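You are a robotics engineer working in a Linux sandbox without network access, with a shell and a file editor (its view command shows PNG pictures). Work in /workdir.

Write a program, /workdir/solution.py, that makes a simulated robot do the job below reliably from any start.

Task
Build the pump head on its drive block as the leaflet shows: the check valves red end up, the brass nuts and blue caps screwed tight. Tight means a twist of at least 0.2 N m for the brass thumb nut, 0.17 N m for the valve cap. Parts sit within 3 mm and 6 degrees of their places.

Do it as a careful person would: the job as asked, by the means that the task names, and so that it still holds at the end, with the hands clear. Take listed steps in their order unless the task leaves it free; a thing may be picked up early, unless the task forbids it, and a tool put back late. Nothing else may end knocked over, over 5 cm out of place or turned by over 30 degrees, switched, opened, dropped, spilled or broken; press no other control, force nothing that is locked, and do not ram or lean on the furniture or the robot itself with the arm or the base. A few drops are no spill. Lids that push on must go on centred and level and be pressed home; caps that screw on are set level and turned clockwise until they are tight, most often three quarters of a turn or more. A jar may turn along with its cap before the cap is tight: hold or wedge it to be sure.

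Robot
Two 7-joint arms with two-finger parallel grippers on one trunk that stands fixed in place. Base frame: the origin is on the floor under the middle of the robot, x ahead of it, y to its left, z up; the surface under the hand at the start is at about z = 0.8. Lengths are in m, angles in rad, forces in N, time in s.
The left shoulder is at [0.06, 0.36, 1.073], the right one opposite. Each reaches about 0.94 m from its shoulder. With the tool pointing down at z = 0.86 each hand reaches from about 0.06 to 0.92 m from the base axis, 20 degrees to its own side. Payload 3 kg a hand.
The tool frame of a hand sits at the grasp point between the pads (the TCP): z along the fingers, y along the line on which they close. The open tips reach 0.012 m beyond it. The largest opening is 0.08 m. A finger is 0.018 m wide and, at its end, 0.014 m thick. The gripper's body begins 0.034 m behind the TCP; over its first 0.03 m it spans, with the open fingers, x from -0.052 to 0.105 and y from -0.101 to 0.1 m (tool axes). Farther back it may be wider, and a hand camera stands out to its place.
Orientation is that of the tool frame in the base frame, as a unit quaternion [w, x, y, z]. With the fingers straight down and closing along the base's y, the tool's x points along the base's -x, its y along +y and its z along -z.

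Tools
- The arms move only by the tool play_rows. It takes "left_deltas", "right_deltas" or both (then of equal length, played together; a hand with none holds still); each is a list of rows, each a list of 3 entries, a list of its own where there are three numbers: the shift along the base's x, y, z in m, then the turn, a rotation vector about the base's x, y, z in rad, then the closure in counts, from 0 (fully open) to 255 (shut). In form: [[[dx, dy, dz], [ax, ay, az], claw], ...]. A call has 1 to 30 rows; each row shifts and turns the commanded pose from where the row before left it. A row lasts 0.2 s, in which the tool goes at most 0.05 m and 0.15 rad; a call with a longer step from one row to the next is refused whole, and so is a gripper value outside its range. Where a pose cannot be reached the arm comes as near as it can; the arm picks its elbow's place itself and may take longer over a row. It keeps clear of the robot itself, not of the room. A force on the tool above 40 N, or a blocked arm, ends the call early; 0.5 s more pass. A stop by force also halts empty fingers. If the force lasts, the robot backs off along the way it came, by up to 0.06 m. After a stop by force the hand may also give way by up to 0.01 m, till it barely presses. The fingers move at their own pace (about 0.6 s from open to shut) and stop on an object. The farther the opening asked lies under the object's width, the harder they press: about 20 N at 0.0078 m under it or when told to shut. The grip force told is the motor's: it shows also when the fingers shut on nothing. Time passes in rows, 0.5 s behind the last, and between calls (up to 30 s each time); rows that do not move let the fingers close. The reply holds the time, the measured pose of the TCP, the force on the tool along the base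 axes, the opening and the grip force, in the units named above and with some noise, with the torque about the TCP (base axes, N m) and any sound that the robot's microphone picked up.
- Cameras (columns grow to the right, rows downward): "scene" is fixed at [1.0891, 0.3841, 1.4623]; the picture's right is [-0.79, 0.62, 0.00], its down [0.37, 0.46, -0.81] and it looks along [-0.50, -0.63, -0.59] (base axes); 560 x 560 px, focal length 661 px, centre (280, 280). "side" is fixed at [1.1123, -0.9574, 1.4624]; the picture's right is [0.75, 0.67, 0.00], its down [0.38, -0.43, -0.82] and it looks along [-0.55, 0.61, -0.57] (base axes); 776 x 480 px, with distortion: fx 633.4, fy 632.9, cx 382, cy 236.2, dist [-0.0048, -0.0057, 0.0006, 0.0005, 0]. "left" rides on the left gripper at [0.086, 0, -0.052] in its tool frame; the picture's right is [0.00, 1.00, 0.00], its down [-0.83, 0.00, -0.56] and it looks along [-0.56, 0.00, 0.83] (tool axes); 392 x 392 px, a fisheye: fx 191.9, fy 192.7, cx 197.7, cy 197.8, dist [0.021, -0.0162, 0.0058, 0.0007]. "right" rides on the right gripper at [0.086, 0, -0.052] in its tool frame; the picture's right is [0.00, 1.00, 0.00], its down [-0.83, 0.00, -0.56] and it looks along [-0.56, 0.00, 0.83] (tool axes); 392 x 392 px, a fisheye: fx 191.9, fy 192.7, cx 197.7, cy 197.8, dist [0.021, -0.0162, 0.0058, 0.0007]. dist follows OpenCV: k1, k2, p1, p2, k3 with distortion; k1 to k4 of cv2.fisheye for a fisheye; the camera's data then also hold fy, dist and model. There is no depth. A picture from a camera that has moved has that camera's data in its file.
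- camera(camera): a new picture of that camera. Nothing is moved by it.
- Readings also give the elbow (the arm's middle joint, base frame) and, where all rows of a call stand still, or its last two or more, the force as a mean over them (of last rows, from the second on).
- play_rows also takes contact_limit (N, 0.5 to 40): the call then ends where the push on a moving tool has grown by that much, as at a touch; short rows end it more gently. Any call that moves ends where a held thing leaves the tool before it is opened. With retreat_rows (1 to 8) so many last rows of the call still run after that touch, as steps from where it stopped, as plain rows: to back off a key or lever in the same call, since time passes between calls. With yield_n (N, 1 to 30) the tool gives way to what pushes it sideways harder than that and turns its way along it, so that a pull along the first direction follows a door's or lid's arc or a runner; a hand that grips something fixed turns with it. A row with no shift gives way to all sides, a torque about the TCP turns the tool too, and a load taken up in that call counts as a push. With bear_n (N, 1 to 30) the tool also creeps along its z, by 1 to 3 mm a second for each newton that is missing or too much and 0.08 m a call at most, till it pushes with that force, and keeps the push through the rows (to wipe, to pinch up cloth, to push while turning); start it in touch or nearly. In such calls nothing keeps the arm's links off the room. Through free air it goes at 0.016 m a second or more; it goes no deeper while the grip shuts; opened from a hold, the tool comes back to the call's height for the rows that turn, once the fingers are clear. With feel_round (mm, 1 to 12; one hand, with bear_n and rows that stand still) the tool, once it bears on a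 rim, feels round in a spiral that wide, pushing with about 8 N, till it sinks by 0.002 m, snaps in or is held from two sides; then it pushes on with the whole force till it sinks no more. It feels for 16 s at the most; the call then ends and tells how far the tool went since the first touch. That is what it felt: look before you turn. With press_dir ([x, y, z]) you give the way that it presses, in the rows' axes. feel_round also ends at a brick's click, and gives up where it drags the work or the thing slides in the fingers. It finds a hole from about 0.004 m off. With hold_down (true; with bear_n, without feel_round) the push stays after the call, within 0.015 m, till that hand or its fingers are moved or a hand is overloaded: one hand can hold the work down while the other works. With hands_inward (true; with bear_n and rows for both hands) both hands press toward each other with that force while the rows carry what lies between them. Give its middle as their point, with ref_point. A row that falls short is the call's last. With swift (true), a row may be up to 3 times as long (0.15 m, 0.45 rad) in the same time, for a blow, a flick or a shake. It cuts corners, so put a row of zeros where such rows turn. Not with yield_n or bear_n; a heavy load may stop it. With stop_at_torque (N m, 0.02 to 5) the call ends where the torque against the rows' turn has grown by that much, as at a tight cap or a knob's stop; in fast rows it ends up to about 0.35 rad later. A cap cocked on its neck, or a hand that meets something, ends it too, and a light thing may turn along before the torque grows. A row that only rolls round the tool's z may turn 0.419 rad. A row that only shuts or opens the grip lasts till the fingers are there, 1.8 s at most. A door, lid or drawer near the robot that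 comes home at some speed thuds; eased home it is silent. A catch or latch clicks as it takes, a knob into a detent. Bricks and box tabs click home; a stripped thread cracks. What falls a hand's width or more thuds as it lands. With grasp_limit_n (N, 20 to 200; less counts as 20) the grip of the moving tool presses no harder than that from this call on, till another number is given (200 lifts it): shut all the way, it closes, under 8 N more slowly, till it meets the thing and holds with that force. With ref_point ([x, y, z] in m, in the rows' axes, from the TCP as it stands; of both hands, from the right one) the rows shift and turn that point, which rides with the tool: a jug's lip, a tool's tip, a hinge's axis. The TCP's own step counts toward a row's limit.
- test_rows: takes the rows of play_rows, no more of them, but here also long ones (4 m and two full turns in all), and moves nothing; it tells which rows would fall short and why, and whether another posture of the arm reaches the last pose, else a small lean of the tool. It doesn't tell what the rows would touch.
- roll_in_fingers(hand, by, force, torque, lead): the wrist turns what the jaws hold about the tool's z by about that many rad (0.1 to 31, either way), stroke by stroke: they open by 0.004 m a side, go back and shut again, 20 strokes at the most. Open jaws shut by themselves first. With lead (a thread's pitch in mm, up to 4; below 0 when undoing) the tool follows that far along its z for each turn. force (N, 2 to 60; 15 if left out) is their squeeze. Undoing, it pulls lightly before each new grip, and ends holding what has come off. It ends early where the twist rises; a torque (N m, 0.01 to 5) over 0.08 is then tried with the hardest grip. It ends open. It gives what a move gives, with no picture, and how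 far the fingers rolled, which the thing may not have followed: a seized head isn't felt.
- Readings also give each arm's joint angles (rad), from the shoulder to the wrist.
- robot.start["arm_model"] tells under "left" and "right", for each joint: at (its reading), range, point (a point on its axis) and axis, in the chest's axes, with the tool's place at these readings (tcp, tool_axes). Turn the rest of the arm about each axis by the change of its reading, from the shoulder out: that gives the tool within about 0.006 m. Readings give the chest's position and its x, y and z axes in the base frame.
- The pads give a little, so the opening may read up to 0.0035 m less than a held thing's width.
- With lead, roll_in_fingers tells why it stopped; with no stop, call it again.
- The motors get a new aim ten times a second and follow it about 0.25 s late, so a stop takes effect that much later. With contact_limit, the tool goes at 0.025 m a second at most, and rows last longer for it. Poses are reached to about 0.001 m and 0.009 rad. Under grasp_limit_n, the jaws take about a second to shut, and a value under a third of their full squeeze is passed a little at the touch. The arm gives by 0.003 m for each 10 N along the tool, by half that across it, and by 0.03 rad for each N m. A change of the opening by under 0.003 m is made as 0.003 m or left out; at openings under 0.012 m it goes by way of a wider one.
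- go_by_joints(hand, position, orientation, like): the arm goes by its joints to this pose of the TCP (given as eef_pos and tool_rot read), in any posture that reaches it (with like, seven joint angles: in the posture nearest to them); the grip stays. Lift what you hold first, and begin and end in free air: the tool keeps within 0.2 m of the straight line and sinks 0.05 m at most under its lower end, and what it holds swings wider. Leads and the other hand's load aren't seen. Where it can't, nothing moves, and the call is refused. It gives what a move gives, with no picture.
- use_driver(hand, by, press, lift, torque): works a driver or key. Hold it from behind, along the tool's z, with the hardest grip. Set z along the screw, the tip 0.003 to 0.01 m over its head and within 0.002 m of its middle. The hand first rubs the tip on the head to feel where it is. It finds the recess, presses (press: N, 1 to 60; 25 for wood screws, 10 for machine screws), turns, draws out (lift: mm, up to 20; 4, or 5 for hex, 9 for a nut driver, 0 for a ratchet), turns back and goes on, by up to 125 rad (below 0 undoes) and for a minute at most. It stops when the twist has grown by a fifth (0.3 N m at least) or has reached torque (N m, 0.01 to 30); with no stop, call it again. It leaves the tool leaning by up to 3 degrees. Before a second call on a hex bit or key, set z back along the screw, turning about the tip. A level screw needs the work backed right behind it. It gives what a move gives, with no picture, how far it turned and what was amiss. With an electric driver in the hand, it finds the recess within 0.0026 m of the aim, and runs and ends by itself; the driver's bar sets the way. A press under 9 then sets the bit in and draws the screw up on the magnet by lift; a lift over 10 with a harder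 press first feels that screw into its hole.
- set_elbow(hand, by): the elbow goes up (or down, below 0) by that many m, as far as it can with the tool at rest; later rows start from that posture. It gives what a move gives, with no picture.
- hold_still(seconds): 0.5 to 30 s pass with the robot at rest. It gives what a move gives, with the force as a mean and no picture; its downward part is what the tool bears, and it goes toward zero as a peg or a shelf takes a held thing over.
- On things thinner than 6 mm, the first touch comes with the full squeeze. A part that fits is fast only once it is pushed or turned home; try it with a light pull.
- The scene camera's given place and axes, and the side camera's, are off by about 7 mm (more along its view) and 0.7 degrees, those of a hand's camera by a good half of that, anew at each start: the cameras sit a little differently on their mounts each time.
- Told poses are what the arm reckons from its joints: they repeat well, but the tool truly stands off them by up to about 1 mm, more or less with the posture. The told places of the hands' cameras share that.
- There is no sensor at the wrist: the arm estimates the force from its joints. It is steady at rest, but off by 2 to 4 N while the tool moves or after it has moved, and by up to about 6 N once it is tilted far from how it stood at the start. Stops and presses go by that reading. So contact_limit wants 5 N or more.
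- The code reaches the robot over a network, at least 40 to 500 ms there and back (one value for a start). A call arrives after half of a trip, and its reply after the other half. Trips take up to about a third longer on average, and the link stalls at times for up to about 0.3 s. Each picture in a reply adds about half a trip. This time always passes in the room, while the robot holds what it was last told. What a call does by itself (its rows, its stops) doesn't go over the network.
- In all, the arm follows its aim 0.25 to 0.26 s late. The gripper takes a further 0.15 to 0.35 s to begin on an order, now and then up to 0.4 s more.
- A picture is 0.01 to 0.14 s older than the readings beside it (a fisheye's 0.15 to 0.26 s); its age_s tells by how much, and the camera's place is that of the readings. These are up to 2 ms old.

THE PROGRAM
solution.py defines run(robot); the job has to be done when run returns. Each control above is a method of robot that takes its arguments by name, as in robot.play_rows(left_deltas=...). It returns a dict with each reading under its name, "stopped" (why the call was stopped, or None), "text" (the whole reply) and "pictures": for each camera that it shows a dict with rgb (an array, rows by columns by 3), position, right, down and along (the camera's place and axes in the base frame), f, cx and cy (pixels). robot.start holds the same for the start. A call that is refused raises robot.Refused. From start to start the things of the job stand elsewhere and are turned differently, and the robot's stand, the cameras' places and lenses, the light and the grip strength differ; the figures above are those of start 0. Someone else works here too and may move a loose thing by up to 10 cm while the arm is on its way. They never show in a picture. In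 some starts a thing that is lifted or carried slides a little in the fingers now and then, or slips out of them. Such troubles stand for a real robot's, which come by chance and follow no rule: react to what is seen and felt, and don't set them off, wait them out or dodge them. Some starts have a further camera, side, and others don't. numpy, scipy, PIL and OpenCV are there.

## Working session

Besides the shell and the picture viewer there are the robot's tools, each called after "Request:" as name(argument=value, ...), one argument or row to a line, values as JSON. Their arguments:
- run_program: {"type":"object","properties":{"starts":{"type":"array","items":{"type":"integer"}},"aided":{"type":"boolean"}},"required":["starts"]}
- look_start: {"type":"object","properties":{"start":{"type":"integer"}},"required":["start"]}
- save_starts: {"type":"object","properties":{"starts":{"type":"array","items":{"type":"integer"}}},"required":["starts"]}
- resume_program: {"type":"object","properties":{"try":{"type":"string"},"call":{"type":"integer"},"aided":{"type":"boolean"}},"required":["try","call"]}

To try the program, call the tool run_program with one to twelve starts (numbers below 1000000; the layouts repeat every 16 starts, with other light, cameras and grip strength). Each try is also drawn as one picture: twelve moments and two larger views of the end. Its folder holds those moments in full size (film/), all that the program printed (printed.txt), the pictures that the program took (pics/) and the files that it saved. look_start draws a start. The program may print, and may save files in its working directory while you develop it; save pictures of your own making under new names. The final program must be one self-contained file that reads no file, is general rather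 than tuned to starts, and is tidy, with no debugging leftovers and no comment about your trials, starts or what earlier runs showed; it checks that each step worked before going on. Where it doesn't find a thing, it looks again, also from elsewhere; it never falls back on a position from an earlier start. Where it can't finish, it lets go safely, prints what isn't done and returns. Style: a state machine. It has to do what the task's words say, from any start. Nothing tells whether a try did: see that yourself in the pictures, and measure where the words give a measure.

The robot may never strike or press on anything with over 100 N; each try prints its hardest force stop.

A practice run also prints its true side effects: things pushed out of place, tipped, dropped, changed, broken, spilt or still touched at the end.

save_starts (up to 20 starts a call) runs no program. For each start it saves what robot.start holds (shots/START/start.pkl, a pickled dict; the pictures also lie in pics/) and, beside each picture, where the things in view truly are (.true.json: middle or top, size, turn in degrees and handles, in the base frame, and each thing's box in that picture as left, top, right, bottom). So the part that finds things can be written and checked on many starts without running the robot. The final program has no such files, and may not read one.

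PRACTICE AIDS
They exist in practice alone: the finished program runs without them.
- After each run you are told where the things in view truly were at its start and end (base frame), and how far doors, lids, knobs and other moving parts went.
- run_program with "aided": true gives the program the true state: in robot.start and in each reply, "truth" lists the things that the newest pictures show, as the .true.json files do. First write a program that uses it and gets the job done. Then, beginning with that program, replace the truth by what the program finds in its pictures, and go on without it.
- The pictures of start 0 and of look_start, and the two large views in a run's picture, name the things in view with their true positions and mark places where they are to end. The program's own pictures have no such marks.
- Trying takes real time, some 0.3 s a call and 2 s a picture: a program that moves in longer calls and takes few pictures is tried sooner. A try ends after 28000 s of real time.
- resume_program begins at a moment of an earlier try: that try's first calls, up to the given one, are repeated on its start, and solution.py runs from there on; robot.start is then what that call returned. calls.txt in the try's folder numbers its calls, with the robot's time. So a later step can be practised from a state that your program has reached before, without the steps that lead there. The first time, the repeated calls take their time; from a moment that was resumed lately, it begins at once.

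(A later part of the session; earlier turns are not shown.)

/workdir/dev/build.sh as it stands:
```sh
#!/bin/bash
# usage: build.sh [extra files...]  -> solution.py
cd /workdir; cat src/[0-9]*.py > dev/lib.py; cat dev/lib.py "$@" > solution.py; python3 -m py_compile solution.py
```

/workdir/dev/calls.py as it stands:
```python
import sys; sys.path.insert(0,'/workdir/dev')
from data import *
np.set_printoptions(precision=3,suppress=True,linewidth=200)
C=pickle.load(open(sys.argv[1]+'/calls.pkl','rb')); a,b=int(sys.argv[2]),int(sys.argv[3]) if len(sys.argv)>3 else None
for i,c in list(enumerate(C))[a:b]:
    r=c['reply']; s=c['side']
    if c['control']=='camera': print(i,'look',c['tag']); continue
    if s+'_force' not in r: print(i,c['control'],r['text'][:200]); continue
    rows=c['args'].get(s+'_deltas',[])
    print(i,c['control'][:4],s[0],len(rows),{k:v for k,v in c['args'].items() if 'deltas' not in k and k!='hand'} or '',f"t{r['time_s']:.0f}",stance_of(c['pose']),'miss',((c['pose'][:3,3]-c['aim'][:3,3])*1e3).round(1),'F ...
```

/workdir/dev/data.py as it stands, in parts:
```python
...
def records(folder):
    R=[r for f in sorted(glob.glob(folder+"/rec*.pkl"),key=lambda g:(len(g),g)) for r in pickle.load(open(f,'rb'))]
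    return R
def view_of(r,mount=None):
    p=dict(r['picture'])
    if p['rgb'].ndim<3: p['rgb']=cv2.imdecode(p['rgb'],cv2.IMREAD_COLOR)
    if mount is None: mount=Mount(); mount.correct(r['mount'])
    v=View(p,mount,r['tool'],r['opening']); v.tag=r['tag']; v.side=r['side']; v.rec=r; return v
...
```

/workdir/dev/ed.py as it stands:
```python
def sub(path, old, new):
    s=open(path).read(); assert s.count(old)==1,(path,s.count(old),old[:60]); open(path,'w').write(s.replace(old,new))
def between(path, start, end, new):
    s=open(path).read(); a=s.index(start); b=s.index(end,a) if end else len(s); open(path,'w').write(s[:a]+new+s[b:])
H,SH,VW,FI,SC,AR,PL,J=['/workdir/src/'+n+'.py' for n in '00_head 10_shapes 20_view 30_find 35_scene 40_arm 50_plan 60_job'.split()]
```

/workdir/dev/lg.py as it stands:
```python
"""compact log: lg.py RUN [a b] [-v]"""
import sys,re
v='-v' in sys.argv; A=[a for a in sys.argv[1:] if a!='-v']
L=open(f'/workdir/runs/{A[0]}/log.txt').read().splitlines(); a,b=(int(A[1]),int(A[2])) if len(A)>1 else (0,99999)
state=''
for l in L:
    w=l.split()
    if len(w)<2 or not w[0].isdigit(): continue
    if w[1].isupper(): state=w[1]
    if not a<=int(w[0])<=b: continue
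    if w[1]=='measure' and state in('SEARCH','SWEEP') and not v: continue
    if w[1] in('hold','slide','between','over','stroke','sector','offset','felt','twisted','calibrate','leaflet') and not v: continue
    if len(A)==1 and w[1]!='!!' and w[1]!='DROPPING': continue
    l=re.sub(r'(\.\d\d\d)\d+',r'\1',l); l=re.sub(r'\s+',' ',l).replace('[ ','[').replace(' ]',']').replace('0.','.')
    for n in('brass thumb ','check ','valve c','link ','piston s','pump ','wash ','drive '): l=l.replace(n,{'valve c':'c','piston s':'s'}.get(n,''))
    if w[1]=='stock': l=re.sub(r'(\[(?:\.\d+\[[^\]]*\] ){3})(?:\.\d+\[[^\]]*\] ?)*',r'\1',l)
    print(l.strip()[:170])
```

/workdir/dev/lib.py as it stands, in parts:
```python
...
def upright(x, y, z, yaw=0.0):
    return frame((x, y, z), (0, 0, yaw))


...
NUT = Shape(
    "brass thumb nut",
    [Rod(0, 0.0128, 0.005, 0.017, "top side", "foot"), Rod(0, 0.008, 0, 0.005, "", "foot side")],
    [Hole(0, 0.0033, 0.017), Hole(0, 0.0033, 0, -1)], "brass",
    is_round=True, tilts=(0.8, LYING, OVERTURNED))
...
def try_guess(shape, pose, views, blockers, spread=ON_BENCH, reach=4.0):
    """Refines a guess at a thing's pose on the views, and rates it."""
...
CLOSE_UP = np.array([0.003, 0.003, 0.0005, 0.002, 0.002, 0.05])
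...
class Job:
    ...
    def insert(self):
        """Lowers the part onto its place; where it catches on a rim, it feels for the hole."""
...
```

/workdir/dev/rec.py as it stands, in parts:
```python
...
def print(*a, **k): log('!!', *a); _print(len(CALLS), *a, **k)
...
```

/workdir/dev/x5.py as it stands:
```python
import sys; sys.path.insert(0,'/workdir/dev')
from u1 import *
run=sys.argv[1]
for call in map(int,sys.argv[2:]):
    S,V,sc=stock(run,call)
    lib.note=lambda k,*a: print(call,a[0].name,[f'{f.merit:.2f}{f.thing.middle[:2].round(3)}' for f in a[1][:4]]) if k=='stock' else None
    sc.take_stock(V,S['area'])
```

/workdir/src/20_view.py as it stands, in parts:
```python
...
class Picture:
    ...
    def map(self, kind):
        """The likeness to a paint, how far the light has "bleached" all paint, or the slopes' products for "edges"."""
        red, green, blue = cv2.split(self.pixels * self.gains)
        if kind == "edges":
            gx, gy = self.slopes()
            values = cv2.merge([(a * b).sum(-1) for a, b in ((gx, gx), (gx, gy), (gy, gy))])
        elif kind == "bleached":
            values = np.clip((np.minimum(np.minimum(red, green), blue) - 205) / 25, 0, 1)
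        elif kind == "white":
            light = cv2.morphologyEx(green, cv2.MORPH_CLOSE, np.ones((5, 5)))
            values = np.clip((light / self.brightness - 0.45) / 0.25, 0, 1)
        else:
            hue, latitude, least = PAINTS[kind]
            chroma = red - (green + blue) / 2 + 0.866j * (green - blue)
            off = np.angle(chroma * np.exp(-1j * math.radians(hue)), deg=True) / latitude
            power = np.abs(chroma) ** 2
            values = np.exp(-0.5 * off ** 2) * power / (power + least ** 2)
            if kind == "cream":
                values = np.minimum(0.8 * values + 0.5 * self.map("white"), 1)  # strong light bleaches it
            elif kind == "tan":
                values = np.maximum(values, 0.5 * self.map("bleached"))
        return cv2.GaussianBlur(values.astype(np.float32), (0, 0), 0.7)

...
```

View /workdir/v/a.png

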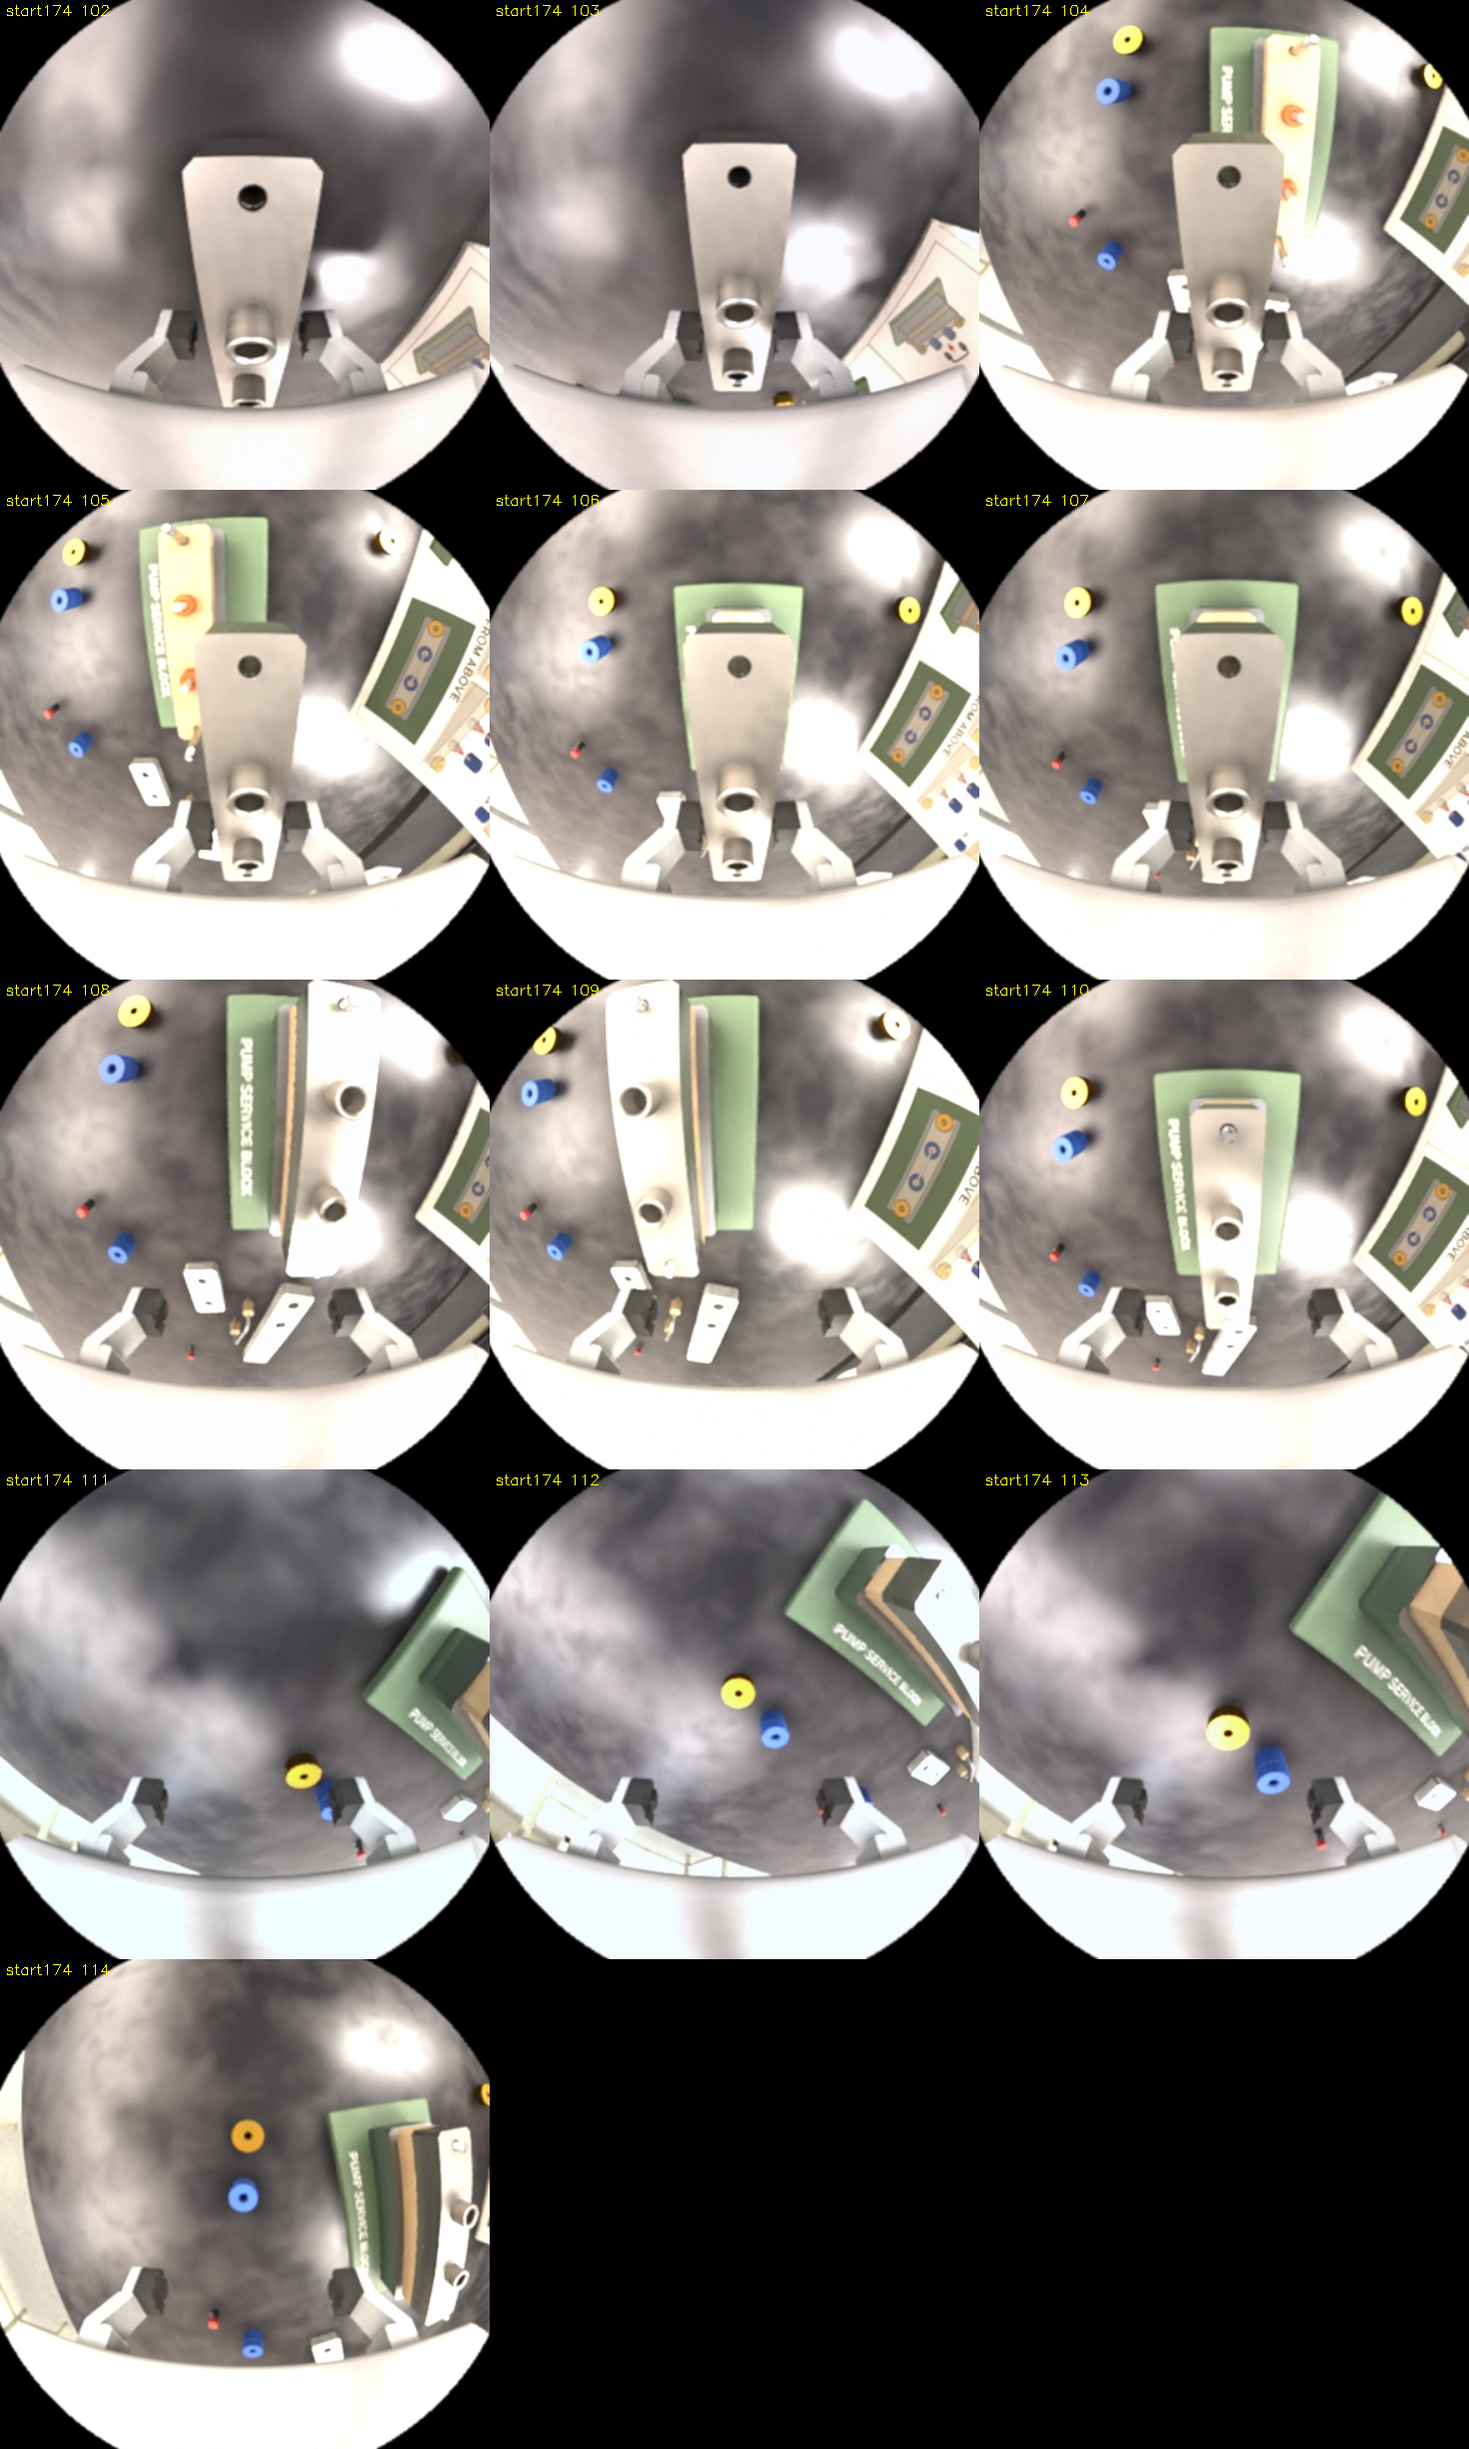

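```bash
cd /workdir && export OMP_NUM_THREADS=1; python dev/lg.py 048_start174 296 335 -v | cut -c1-170; python dev/calls.py runs/048_start174 303 316 | cut -c1-250
```

```text
300 measure block [-. .2 -.3] merit .69 [#96 #97 #98]
300 offset .514 [. -.000 .]
300 seated .566 [-.000 .000 -.000] [#96 #97 #98]
300 PLAN t506 head@[.623 -.561 .8]/96.8
300 APPROACH t506 head@[.623 -.561 .8]/96.8 right [.623 -.562 .822 -1.452 . .] spot None
306 measure head [.4 -.5 -.] merit .77 [#99 #100 #101]
306 PICK t516 head@[.623 -.562 .8]/96.9
312 between sup .67 #102
315 hold [-.04 1.15 .14] sup .11 w .032 [#103]
315 slide .74 [-.5 -1.4 13.9] [. -. -.3]
315 !! the head has slid in the fingers
315 CARRY t526 head@[.623 -.562 .810]/97.0
317 hold [-.32 -.01 .43] sup .73 w .032 [#104]
317 slide .73 [. -. .1] [. . .]
319 hold [-.29 .09 .44] sup .75 w .032 [#105]
319 slide .75 [. . .1] [. . -.]
321 hold [-.36 .02 .36] sup .71 w .032 [#106]
321 slide .72 [-.1 . .1] [. -.2 -.]
321 measure block [-.2 .1 -.5] merit .67 [#104 #105 #106]
321 INSERT t538 head@[.683 -.244 .930]/105.4
326 hold [-.41 .07 .41] sup .73 w .032 [#107]
326 slide .73 [-.1 -. .1] [-. -.2 .]
327 insert .068 -5.200
327 LET_GO t548 head@[.682 -.243 .868]/105.1
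328 INSPECT t550 head@[.682 -.243 .868]/105.2
303 look approach
304 play r 5  t516 [ 0.624 -0.562  0.876 -1.452 -0.003  0.   ] miss [ 47.3 -55.1  -0.8] F [-1.3, 0.9, -0.8] w 0.0801 q  
305 look approach
306 play r 1  t518 [ 0.623 -0.562  0.876 -1.452 -0.003  0.   ] miss [ 0.4 -0.3 -0.9] F [-1.2, 0.9, -0.9] w 0.049 q  
307 play r 3  t519 [ 0.624 -0.563  0.861 -1.452 -0.003  0.   ] miss [  0.7  -1.2 -15.7] F [-0.7, 0.9, -0.3] w 0.049 q  
308 play r 9 {'contact_limit': 7} t522 [ 0.624 -0.564  0.822 -1.452 -0.003  0.   ] miss [  0.3  -1.1 -40.4] F [-1.0, -0.6, 0.2] w 0.049 q  
309 play r 1  t522 [ 0.624 -0.564  0.822 -1.452 -0.003  0.   ] miss [ 0.3 -1.1 -0.3] F [-1.0, -0.6, 0.0] w 0.049 q  
310 play r 2  t524 [ 0.624 -0.563  0.822 -1.452 -0.003  0.   ] miss [-0.   0.6 -0.3] F [0.1, 0.6, 0.2] w 0.049 q  
311 look pick
312 play r 1 {'grasp_limit_n': 200} t525 [ 0.624 -0.562  0.822 -1.45  -0.001 -0.001] miss [0.5 0.3 0.2] F [-2.3, 1.9, 0.7] w 0.032 q  stopped in row 1 (right hand): the force on the tool passed its limit at 50 N (the reading
313 play r 4  t526 [ 0.624 -0.562  0.847 -1.45  -0.001 -0.001] miss [-0.4 -0.4 24.9] F [-0.2, 0.2, -6.8] w 0.032 q  
314 look pick
315 play r 26  t533 [ 0.706 -0.177  0.967 -1.304  0.003  0.002] miss [ 81.6 385.3 119.6] F [-0.9, 1.1, -5.8] w 0.032 q  
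```

```bash
cd /workdir && export OMP_NUM_THREADS=1; python - <<'E'
import sys; sys.path.insert(0,'dev')
from ed import *
sub(VW,'''            power = np.abs(chroma) ** 2
''','''            if kind == "brass":
                off = np.where(red > 225, np.minimum(off, off / 3), off)  # strong light turns it yellow
            power = np.abs(chroma) ** 2
''')
sub(VW,'''elif kind == "tan":''','''elif kind in ("tan", "brass"):''')
E
dev/build.sh dev/rec.py; cat > dev/x6.py <<'E'
import sys; sys.path.insert(0,'/workdir/dev')
from u1 import *
R=records('/workdir/runs/048_start174'); V=[view_of(R[i]) for i in (111,112,113)]
print(try_guess(NUT,upright(.827,-.304,.8),V,[],CLOSE_UP,5.0).merit)
E
python dev/x6.py; timeout 500 python dev/x5.py 048_start174 95 | grep -E "nut|seal|plate"; for s in 180 181 185 188 189; do echo == $s; python dev/lg.py 048_start$s; done
```

```text
0.6611265302052509
95 wash plate ['0.55[ 0.729 -0.471]', '0.30[ 1.092 -0.624]', '0.00[ 0.623 -0.566]']
95 brass thumb nut ['0.70[ 0.547 -0.382]', '0.63[ 0.827 -0.304]', '0.22[ 0.68  -0.627]', '0.17[ 0.308 -0.78 ]']
95 piston seal ['0.54[ 0.53  -0.012]', '0.53[ 0.428 -0.017]', '0.17[ 0.866 -0.12 ]', '0.14[ 0.886 -0.766]']
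== 180
144 !! pick: the piston is not in the fingers
968 !! pick: the cap is not between the fingers
1207 !! done: all parts are seated, and the nuts and caps took their twist
== 181
142 !! carry: the piston has left the fingers
264 !! carry: the plate has left the fingers
365 !! the plate has slid in the fingers
524 !! pick: the nut has left the fingers
574 !! the nut is not where it was
618 !! set_down: the nut has left the fingers
1081 !! pick: the valve has left the fingers
1413 !! carry: the cap has left the fingers
1480 !! carry: the cap has left the fingers
1559 !! insert: the cap does not go in
1859 !! the capillary has turned in the fingers
1859 !! the capillary has slid in the fingers
1902 !! done: all parts are seated, and the nuts and caps took their twist
== 185
286 !! set_down: the seal has left the fingers
664 !! carry: the nut has left the fingers
717 !! the nut is not where it was
1470 !! done: all parts are seated, and the nuts and caps took their twist
== 188
141 !! carry: the piston has left the fingers
184 !! set_down: the piston has left the fingers
311 !! pick: the plate has left the fingers
467 !! pick: the seal is not between the fingers
508 !! set_down: the seal has left the fingers
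1577 !! done: all parts are seated, and the nuts and caps took their twist
== 189
215 !! pick: the seal is not between the fingers
1381 !! done: all parts are seated, and the nuts and caps took their twist
```

```bash
cd /workdir && python dev/lg.py 048_start181 524 680 | grep -v "^[0-9]* PICK"| cut -c1-175; echo; python dev/lg.py 048_start181 1480 1600 | cut -c1-175; echo;  python dev/lg.py 048_start185 664 790 | cut -c1-175
```

```text
524 !! pick: the nut has left the fingers
524 RECOVER t840 nut@[.552 -.113 .825]/.0
525 SEARCH t842 nut@[.552 -.113 .825]/.0
536 stock nut [.51[.537 -.124] .41[.534 -.127] .38[.534 -.125] ]
536 EXAMINE t855 nut@[.544 -.118 .812]/-53.8
546 stock nut [.53[.538 -.124] .44[.534 -.127] .36[.535 -.126] ]
546 PLAN t905 nut@[.773 -.004 .8]/.0
546 APPROACH t905 nut@[.544 -.118 .812]/-54.0 right [.537 -.124 .82 3.771 . .] spot (array([.508, -.083, .813]), 1.57, array([.5 , -.08, .82, 2.72, -. , .]))
552 measure nut [.5 .2 -.6] merit .60 [#178 #179 #180]
562 SET_DOWN t930 nut@[.544 -.119 .837]/-53.3 right [.538 -.124 .82 -2.498 -. -.] spot (array([.508, -.083, .813]), 1.57, array([.5 , -.08, .82, 2.72, -. , .]))
567 PLAN t942 nut@[.507 -.083 .812]/-114.0
567 APPROACH t942 nut@[.773 -.004 .8]/.0 right [.773 -.005 .816 4.189 -.2 .] spot (array([.56, .02, .8]), .0, array([.56, .02, .82, -2.09, -.2 , .]))
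574 measure nut [-3.7 2.5 .1] merit .00 [#183 #184 #185]
574 !! the nut is not where it was
574 SEARCH t952 nut@[.773 -.004 .8]/.0
584 stock nut [.82[.829 .002] .72[.829 .003] .71[.828 .003] ]
584 EXAMINE t966 nut@[.828 .002 .8]/.0
600 stock nut [.80[.828 .003] .69[.829 .002] .68[.829 .003] ]
600 PLAN t1014 nut@[.828 .002 .8]/-.0
600 APPROACH t1014 nut@[.507 -.083 .812]/-114.0 right [.497 -.078 .819 2.723 -.48 .] spot (array([.82, -.4 , .8]), .0, array([.82, -.41, .82, 1.15, .93, .]))
610 measure nut [-4.1 -5.9 .2] merit .56 [#195 #196 #197]
618 SET_DOWN t1046 nut@[.503 -.089 .837]/-113.7 right [.492 -.084 .819 2.727 -.48 .] spot (array([.82, -.4 , .8]), .0, array([.82, -.41, .82, 1.15, .93, .]))
618 !! set_down: the nut has left the fingers
618 RECOVER t1047 nut@[.503 -.089 .905]/-113.7
619 SEARCH t1049 nut@[.503 -.089 .905]/-113.7
630 stock nut [.56[.497 -.084] .44[.493 -.082] .41[.495 -.083] ]
630 EXAMINE t1060 nut@[.505 -.087 .812]/-113.0
640 stock nut [.55[.497 -.084] .45[.492 -.082] .41[.494 -.083] ]
640 PLAN t1110 nut@[.828 .002 .8]/-.0
640 APPROACH t1110 nut@[.504 -.087 .812]/-113.3 right [.494 -.083 .819 2.734 -.48 .] spot (array([.82, -.46, .8]), .0, array([.82, -.46, .82, .9 , .93, .]))
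646 measure nut [. .3 .2] merit .56 [#209 #210 #211]
657 SET_DOWN t1130 nut@[.504 -.088 .838]/-112.0 right [.493 -.083 .819 2.754 -.48 .] spot (array([.82, -.46, .8]), .0, array([.82, -.46, .82, .9 , .93, .]))
663 PLAN t1147 nut@[.82 -.46 .8]/141.7
663 APPROACH t1147 nut@[.82 -.46 .8]/141.7 right [.82 -.46 .816 3.781 . .] spot None
671 measure nut [.5 -1. -.2] merit .75 [#214 #215 #216]
680 CARRY t1172 nut@[.820 -.461 .824]/141.7

1480 CARRY t2339 cap@[.820 -.299 .824]/157.6
1480 !! carry: the cap has left the fingers
1480 RECOVER t2341 cap@[.772 -.175 .905]/161.2
1481 SEARCH t2343 cap@[.772 -.175 .905]/161.2
1492 stock cap [.65[.861 -.293] .64[.861 -.293] .41[.862 -.296] ]
1492 EXAMINE t2358 cap@[.860 -.293 .826]/.0
1503 stock cap [.68[.86 -.293] .68[.86 -.293] .38[.863 -.292] ]
1503 PLAN t2385 cap@[.860 -.292 .8]/.0
1503 APPROACH t2385 cap@[.860 -.292 .8]/.0 right [.859 -.294 .824 3.665 -.2 .] spot (array([.82, -.3 , .8]), .0, array([.82, -.3 , .82, -2.62, -.2 , .]))
1510 measure cap [.2 .2 -.] merit .67 [#348 #349 #350]
1510 PICK t2394 cap@[.860 -.292 .8]/.0
1520 SET_DOWN t2404 cap@[.86 -.292 .825]/.2 right [.859 -.293 .824 -2.618 -.2 -.] spot (array([.82, -.3 , .8]), .0, array([.82, -.3 , .82, -2.62, -.2 , .]))
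1525 PLAN t2415 cap@[.82 -.3 .8]/.0
1525 APPROACH t2415 cap@[.82 -.3 .8]/.0 right [.82 -.3 .824 3.927 . .] spot None
1532 measure cap [-. -.1 .4] merit .67 [#353 #354 #355]
1532 PICK t2423 cap@[.82 -.300 .8]/.0
1543 CARRY t2434 cap@[.819 -.300 .824]/-.3
1549 measure block [-.1 -.3 .1] merit .79 [#358 #359 #360]
1549 INSERT t2443 cap@[.669 -.106 .942]/13.9
1555 insert .119 -.400
1559 !! insert: the cap does not go in
1559 RECOVER t2495 cap@[.665 -.108 .917]/14.4
1559 SET_DOWN t2495 cap@[.665 -.108 .917]/14.4 right [.82 -.3 .824 -2.356 -. .] spot (array([.78, -.12, .8]), .0, array([.78, -.12, .82, -.53, -. , .]))
1565 EXAMINE t2510 cap@[.78 -.12 .8]/104.4
1578 stock cap [.71[.778 -.119] .71[.778 -.119] .40[.776 -.12] ]
1578 PLAN t2535 cap@[.778 -.119 .826]/.0
1578 APPROACH t2535 cap@[.778 -.119 .826]/.0 right [.778 -.119 .824 -.524 . .] spot (array([.8 , -.16 , .826]), 3.14, array([.8 , -.16, .82, -.52, -. , .]))
1584 measure cap [-.7 .7 -.5] merit .72 [#366 #367 #368]
1584 PICK t2547 cap@[.777 -.118 .826]/.0
1593 SET_DOWN t2557 cap@[.777 -.118 .850]/.1 right [.778 -.118 .824 -.524 -. .] spot (array([.8 , -.16 , .826]), 3.14, array([.8 , -.16, .82, -.52, -. , .]))
1598 PLAN t2568 cap@[.8 -.16 .826]/.0
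1598 APPROACH t2568 cap@[.8 -.16 .826]/.0 right [.8 -.163 .823 -1.571 -.48 .] spot (array([.469, .286, .811]), 1.57, array([.47, .28, .82, -.52, .95, .]))

664 CARRY t1117 nut@[.819 -.279 .825]/6.2
664 !! carry: the nut has left the fingers
664 RECOVER t1119 nut@[.819 -.272 .863]/62.1
665 SEARCH t1121 nut@[.819 -.272 .863]/62.1
676 stock nut [.74[.791 -.23] .67[.791 -.229] .63[.791 -.23] ]
676 EXAMINE t1137 nut@[.791 -.229 .8]/.0
687 stock nut [.67[.792 -.23] .52[.79 -.229] .48[.79 -.227] ]
687 PLAN t1171 nut@[.791 -.229 .817]/-.0
687 APPROACH t1171 nut@[.791 -.229 .817]/-.0 right [.793 -.23 .816 -.524 -.2 .] spot (array([.433, .164, .813]), 1.57, array([.43, .16, .82, -.52, 1.04, .]))
694 measure nut [-.6 .4 -.5] merit .57 [#177 #178 #179]
694 PICK t1190 nut@[.790 -.229 .817]/-.0
703 SET_DOWN t1202 nut@[.790 -.229 .841]/.1 right [.792 -.23 .816 -.524 -.2 .] spot (array([.433, .164, .813]), 1.57, array([.43, .16, .82, -.52, 1.04, .]))
709 PLAN t1220 nut@[.432 .164 .812]/6.0
709 APPROACH t1220 nut@[.432 .164 .812]/6.0 right [.443 .158 .819 -.524 -.48 .] spot (array([.44, .3 , .8]), .0, array([.43, .3 , .82, -.26, .93, .]))
717 measure nut [-4.8 1.8 .1] merit .01 [#182 #183 #184]
717 !! the nut is not where it was
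717 SEARCH t1233 nut@[.432 .164 .812]/6.0
727 stock nut [.48[.401 .178] .47[.401 .178] .40[.396 .178] ]
727 EXAMINE t1245 nut@[.409 .177 .812]/-93.2
740 stock nut [.52[.401 .178] .52[.401 .178] .45[.396 .178] ]
740 PLAN t1282 nut@[.409 .176 .812]/-94.2
740 APPROACH t1282 nut@[.409 .176 .812]/-94.2 right [.397 .178 .819 3.068 -.48 .] spot (array([.82, -.4 , .8]), .0, array([.82, -.41, .82, 1.5 , .93, .]))
747 measure nut [.1 .4 .4] merit .51 [#194 #195 #196]
747 PICK t1300 nut@[.409 .177 .812]/-92.8
756 SET_DOWN t1310 nut@[.409 .176 .838]/-92.9 right [.398 .178 .819 3.093 -.48 .] spot (array([.82, -.4 , .8]), .0, array([.82, -.41, .82, 1.5 , .93, .]))
762 PLAN t1331 nut@[.82 -.4 .8]/175.8
762 APPROACH t1331 nut@[.82 -.4 .8]/175.8 right [.82 -.4 .816 3.853 . .] spot None
770 measure nut [4. 2.9 -.2] merit .80 [#199 #200 #201]
770 PICK t1347 nut@[.824 -.397 .8]/175.8
781 CARRY t1360 nut@[.823 -.396 .825]/175.9
787 measure block [.1 -.5 .] merit .77 [#204 #205 #206]
787 INSERT t1370 nut@[.742 -.164 .929]/-161.9
```

```bash
cd /workdir && python dev/lg.py 047_start177 1258 1440 | cut -c1-175; echo; python dev/lg.py 047_start175 150 290 | cut -c1-175
```

```text
1258 CARRY t2050 capillary@[.673 .132 .824]/15.7
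1258 !! carry: the capillary has left the fingers
1258 RECOVER t2052 capillary@[.674 .129 .861]/15.2
1259 SEARCH t2053 capillary@[.674 .129 .861]/15.2
1270 stock capillary [.68[.68 .166] .49[.683 .153] .35[.682 .161] ]
1270 EXAMINE t2067 capillary@[.685 .143 .806]/-166.0
1283 stock capillary [.68[.68 .166] .47[.683 .153] .33[.681 .166] ]
1283 PLAN t2101 capillary@[.685 .143 .806]/-166.3
1283 APPROACH t2101 capillary@[.685 .143 .806]/-166.3 left [.681 .16 .814 1.81 . .] spot (array([.636, .143, .806]), 1.57, array([.62, .16, .81, 2.33, -. , .]))
1289 measure capillary [-.1 -.4 .3] merit .64 [#254 #255 #256]
1289 PICK t2112 capillary@[.685 .142 .806]/-165.9
1300 SET_DOWN t2125 capillary@[.685 .142 .832]/-166.1 left [.681 .16 .814 1.817 -. .] spot (array([.636, .143, .806]), 1.57, array([.62, .16, .81, 2.33, -. , .]))
1304 PLAN t2135 capillary@[.636 .143 .806]/-136.3
1304 APPROACH t2135 capillary@[.636 .143 .806]/-136.3 right [.619 .161 .817 2.334 -.48 .] spot (array([.82, -.48, .8]), .0, array([.81, -.49, .83, .76, 1.06, .]))
1311 measure capillary [1.3 .2 .2] merit .60 [#259 #260 #261]
1311 PICK t2151 capillary@[.637 .143 .806]/-135.7
1321 SET_DOWN t2162 capillary@[.637 .143 .831]/-135.7 right [.62 .161 .817 2.344 -.48 .] spot (array([.82, -.48, .8]), .0, array([.81, -.49, .83, .76, 1.06, .]))
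1322 !! set_down: the capillary has left the fingers
1322 RECOVER t2171 capillary@[.786 -.387 .908]/147.6
1323 SEARCH t2173 capillary@[.786 -.387 .908]/147.6
1334 stock capillary [.63[.92 -.316] .46[.907 -.31] .30[.9 -.362] ]
1334 EXAMINE t2187 capillary@[.898 -.306 .806]/66.2
1351 stock capillary [.68[.92 -.316] .49[.907 -.311] .36[.911 -.314] ]
1351 PLAN t2231 capillary@[.898 -.307 .806]/66.3
1351 APPROACH t2231 capillary@[.898 -.307 .806]/66.3 right [.912 -.313 .816 -.413 .35 .] spot (array([.817, -.217, .806]), 1.57, array([.82, -.23, .82, -1.46, .35, .]))
1357 measure capillary [.1 -.3 .1] merit .64 [#273 #274 #275]
1357 PICK t2240 capillary@[.898 -.307 .806]/66.3
1365 SET_DOWN t2250 capillary@[.898 -.307 .831]/66.1 right [.913 -.314 .816 -.414 .35 .] spot (array([.817, -.217, .806]), 1.57, array([.82, -.23, .82, -1.46, .35, .]))
1365 !! set_down: the capillary has left the fingers
1365 RECOVER t2254 capillary@[.816 -.216 .845]/6.2
1366 SEARCH t2256 capillary@[.816 -.216 .845]/6.2
1377 stock capillary [.67[.783 -.211] .66[.783 -.211] .50[.783 -.198] ]
1377 EXAMINE t2269 capillary@[.783 -.187 .806]/-1.4
1388 stock capillary [.64[.783 -.211] .64[.783 -.211] .31[.733 -.21] ]
1388 PLAN t2297 capillary@[.783 -.188 .806]/-1.6
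1388 APPROACH t2297 capillary@[.783 -.188 .806]/-1.6 right [.782 -.213 .817 4.684 -.48 .] spot (array([.54, .24, .8]), .0, array([.54, .23, .83, 1.54, 1.06, .]))
1395 measure capillary [.1 .7 .5] merit .64 [#287 #288 #289]
1395 PICK t2311 capillary@[.783 -.187 .806]/-1.3
1403 SET_DOWN t2320 capillary@[.783 -.187 .831]/-1.4 right [.783 -.213 .817 -1.593 -.48 .] spot (array([.54, .24, .8]), .0, array([.54, .23, .83, 1.54, 1.06, .]))
1412 PLAN t2342 capillary@[.54 .24 .8]/178.4
1412 APPROACH t2342 capillary@[.54 .24 .8]/178.4 right [.54 .24 .825 4.684 . .] spot None
1421 measure capillary [1.4 . .] merit .72 [#292 #293 #294]
1421 PICK t2359 capillary@[.541 .240 .8]/179.3
1429 CARRY t2368 capillary@[.540 .239 .825]/179.4
1437 measure block [-.1 -.1 -.2] merit .77 [#297 #298 #299]
1437 INSERT t2383 capillary@[.663 -.297 .951]/112.1

152 !! pick: the piston is not in the fingers
152 RECOVER t340 piston@[.564 -.008 .831]/61.4
152 SET_DOWN t340 piston@[.564 -.008 .831]/61.4 right [.565 -.008 .843 -1.814 -. .] spot (array([.48, .02, .8]), .0, array([.48, .02, .87, -1.81, -. , -.]))
157 PLAN t354 piston@[.48 .02 .8]/61.4
157 APPROACH t354 piston@[.48 .02 .8]/61.4 right [.48 .02 .837 -1.547 . .] spot None
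164 measure piston [-.3 .1 -.7] merit .69 [#53 #54 #55]
164 PICK t364 piston@[.479 .020 .8]/61.3
174 CARRY t379 piston@[.479 .020 .825]/61.1
174 !! carry: the piston has left the fingers
174 RECOVER t381 piston@[.488 .010 .861]/6.0
175 SEARCH t383 piston@[.488 .010 .861]/6.0
186 stock piston [.59[.514 .036] .42[.541 .06] .38[.513 .037] ]
186 EXAMINE t400 piston@[.489 .013 .806]/132.3
198 stock piston [.52[.515 .034] .33[.541 .059] .31[.512 .036] ]
198 PLAN t438 piston@[.491 .010 .806]/135.0
198 APPROACH t438 piston@[.491 .010 .806]/135.0 right [.515 .034 .816 .785 -.35 .] spot (array([.44, -.14, .8]), .0, array([.43, -.14, .83, -.26, 1.18, .]))
208 measure piston [-.2 .6 -.1] merit .25 [#67 #68 #69]
208 !! the piston is not where it was
208 SEARCH t466 piston@[.491 .010 .806]/135.0
218 stock piston [.61[.445 .079] .41[.442 .082] .40[.474 .102] ]
218 EXAMINE t482 piston@[.419 .058 .806]/129.5
232 stock piston [.53[.444 .079] .36[.473 .101] .34[.442 .082] ]
232 PLAN t524 piston@[.418 .059 .806]/127.2
232 APPROACH t524 piston@[.418 .059 .806]/127.2 right [.444 .079 .816 .649 -.35 .] spot (array([.44, -.14, .8]), .0, array([.43, -.14, .83, -.14, 1.18, .]))
243 measure piston [-.3 .8 -.2] merit .49 [#79 #80 #81]
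243 PICK t556 piston@[.417 .06 .806]/126.9
254 SET_DOWN t571 piston@[.417 .059 .831]/126.9 right [.444 .079 .816 .644 -.35 .] spot (array([.44, -.14, .8]), .0, array([.43, -.14, .83, -.14, 1.18, .]))
260 PLAN t589 piston@[.44 -.14 .8]/82.2
260 APPROACH t589 piston@[.44 -.14 .8]/82.2 right [.44 -.14 .837 4.576 . .] spot None
268 measure piston [-.8 .5 -.5] merit .68 [#84 #85 #86]
268 PICK t603 piston@[.439 -.139 .8]/82.2
279 CARRY t619 piston@[.439 -.139 .825]/82.1
285 measure block [-.4 -.4 -.1] merit .68 [#89 #90 #91]
285 INSERT t633 piston@[.768 -.362 .929]/33.6
289 insert .036 -.200
289 LET_GO t642 piston@[.769 -.363 .836]/33.6
290 INSPECT t643 piston@[.768 -.363 .836]/33.6
```

```bash
cd /workdir && ls && ls runs | tail -15 && cat dev/final.py && wc -l src/*
```

```text
__pycache__
dev
old
pics
runs
shots
solution.py
src
start0
v
047_start177
047_start178
047_start179
048_start174
048_start178
048_start180
048_start181
048_start182
048_start183
048_start184
048_start185
048_start186
048_start187
048_start188
048_start189
"""writes the tidy solution.py"""
import glob,re,ast,sys
s=''.join(open(f).read() for f in sorted(glob.glob('/workdir/src/[0-9]*.py')))
s=''.join(l for l in s.splitlines(True) if not re.match(r'\s*note\(.*\)\s*$',l))
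assert 'note(' not in s
s=re.sub(r'\n+(# -{20,} [^\n]*\n)',r'\n\n\n\1',s)
tree=ast.parse(s); open(sys.argv[1] if len(sys.argv)>1 else '/workdir/solution.py','w').write(s)
print(len(s.splitlines()),'lines; long:',[(i+1,len(l)) for i,l in enumerate(s.splitlines()) if len(l)>120])
names=set()
for n in ast.walk(tree):
    if isinstance(n,(ast.FunctionDef,ast.ClassDef)): names.add(n.name)
    if isinstance(n,ast.Name) and isinstance(n.ctx,ast.Store) and n.id.isupper(): names.add(n.id)
    if isinstance(n,ast.Attribute) and isinstance(n.ctx,ast.Store): names.add(n.attr)
loads={n.id for n in ast.walk(tree) if isinstance(n,ast.Name) and isinstance(n.ctx,ast.Load)}|{n.attr for n in ast.walk(tree) if isinstance(n,ast.Attribute) and isinstance(n.ctx,ast.Load)}
print('unused:',sorted(names-loads))
for f in ast.walk(tree):
    if isinstance(f,ast.FunctionDef):
        st={n.id for n in ast.walk(f) if isinstance(n,ast.Name) and isinstance(n.ctx,ast.Store)}|{a.arg for a in f.args.args}
        ld={n.id for n in ast.walk(f) if isinstance(n,ast.Name) and isinstance(n.ctx,ast.Load)}
        u=[x for x in st-ld if not x.startswith('_') and x!='self']
        if u: print('  local',f.name,u)
    90 src/00_head.py
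   280 src/10_shapes.py
   269 src/20_view.py
   218 src/30_find.py
   226 src/35_scene.py
   463 src/40_arm.py
   287 src/50_plan.py
   790 src/60_job.py
  2623 total
```

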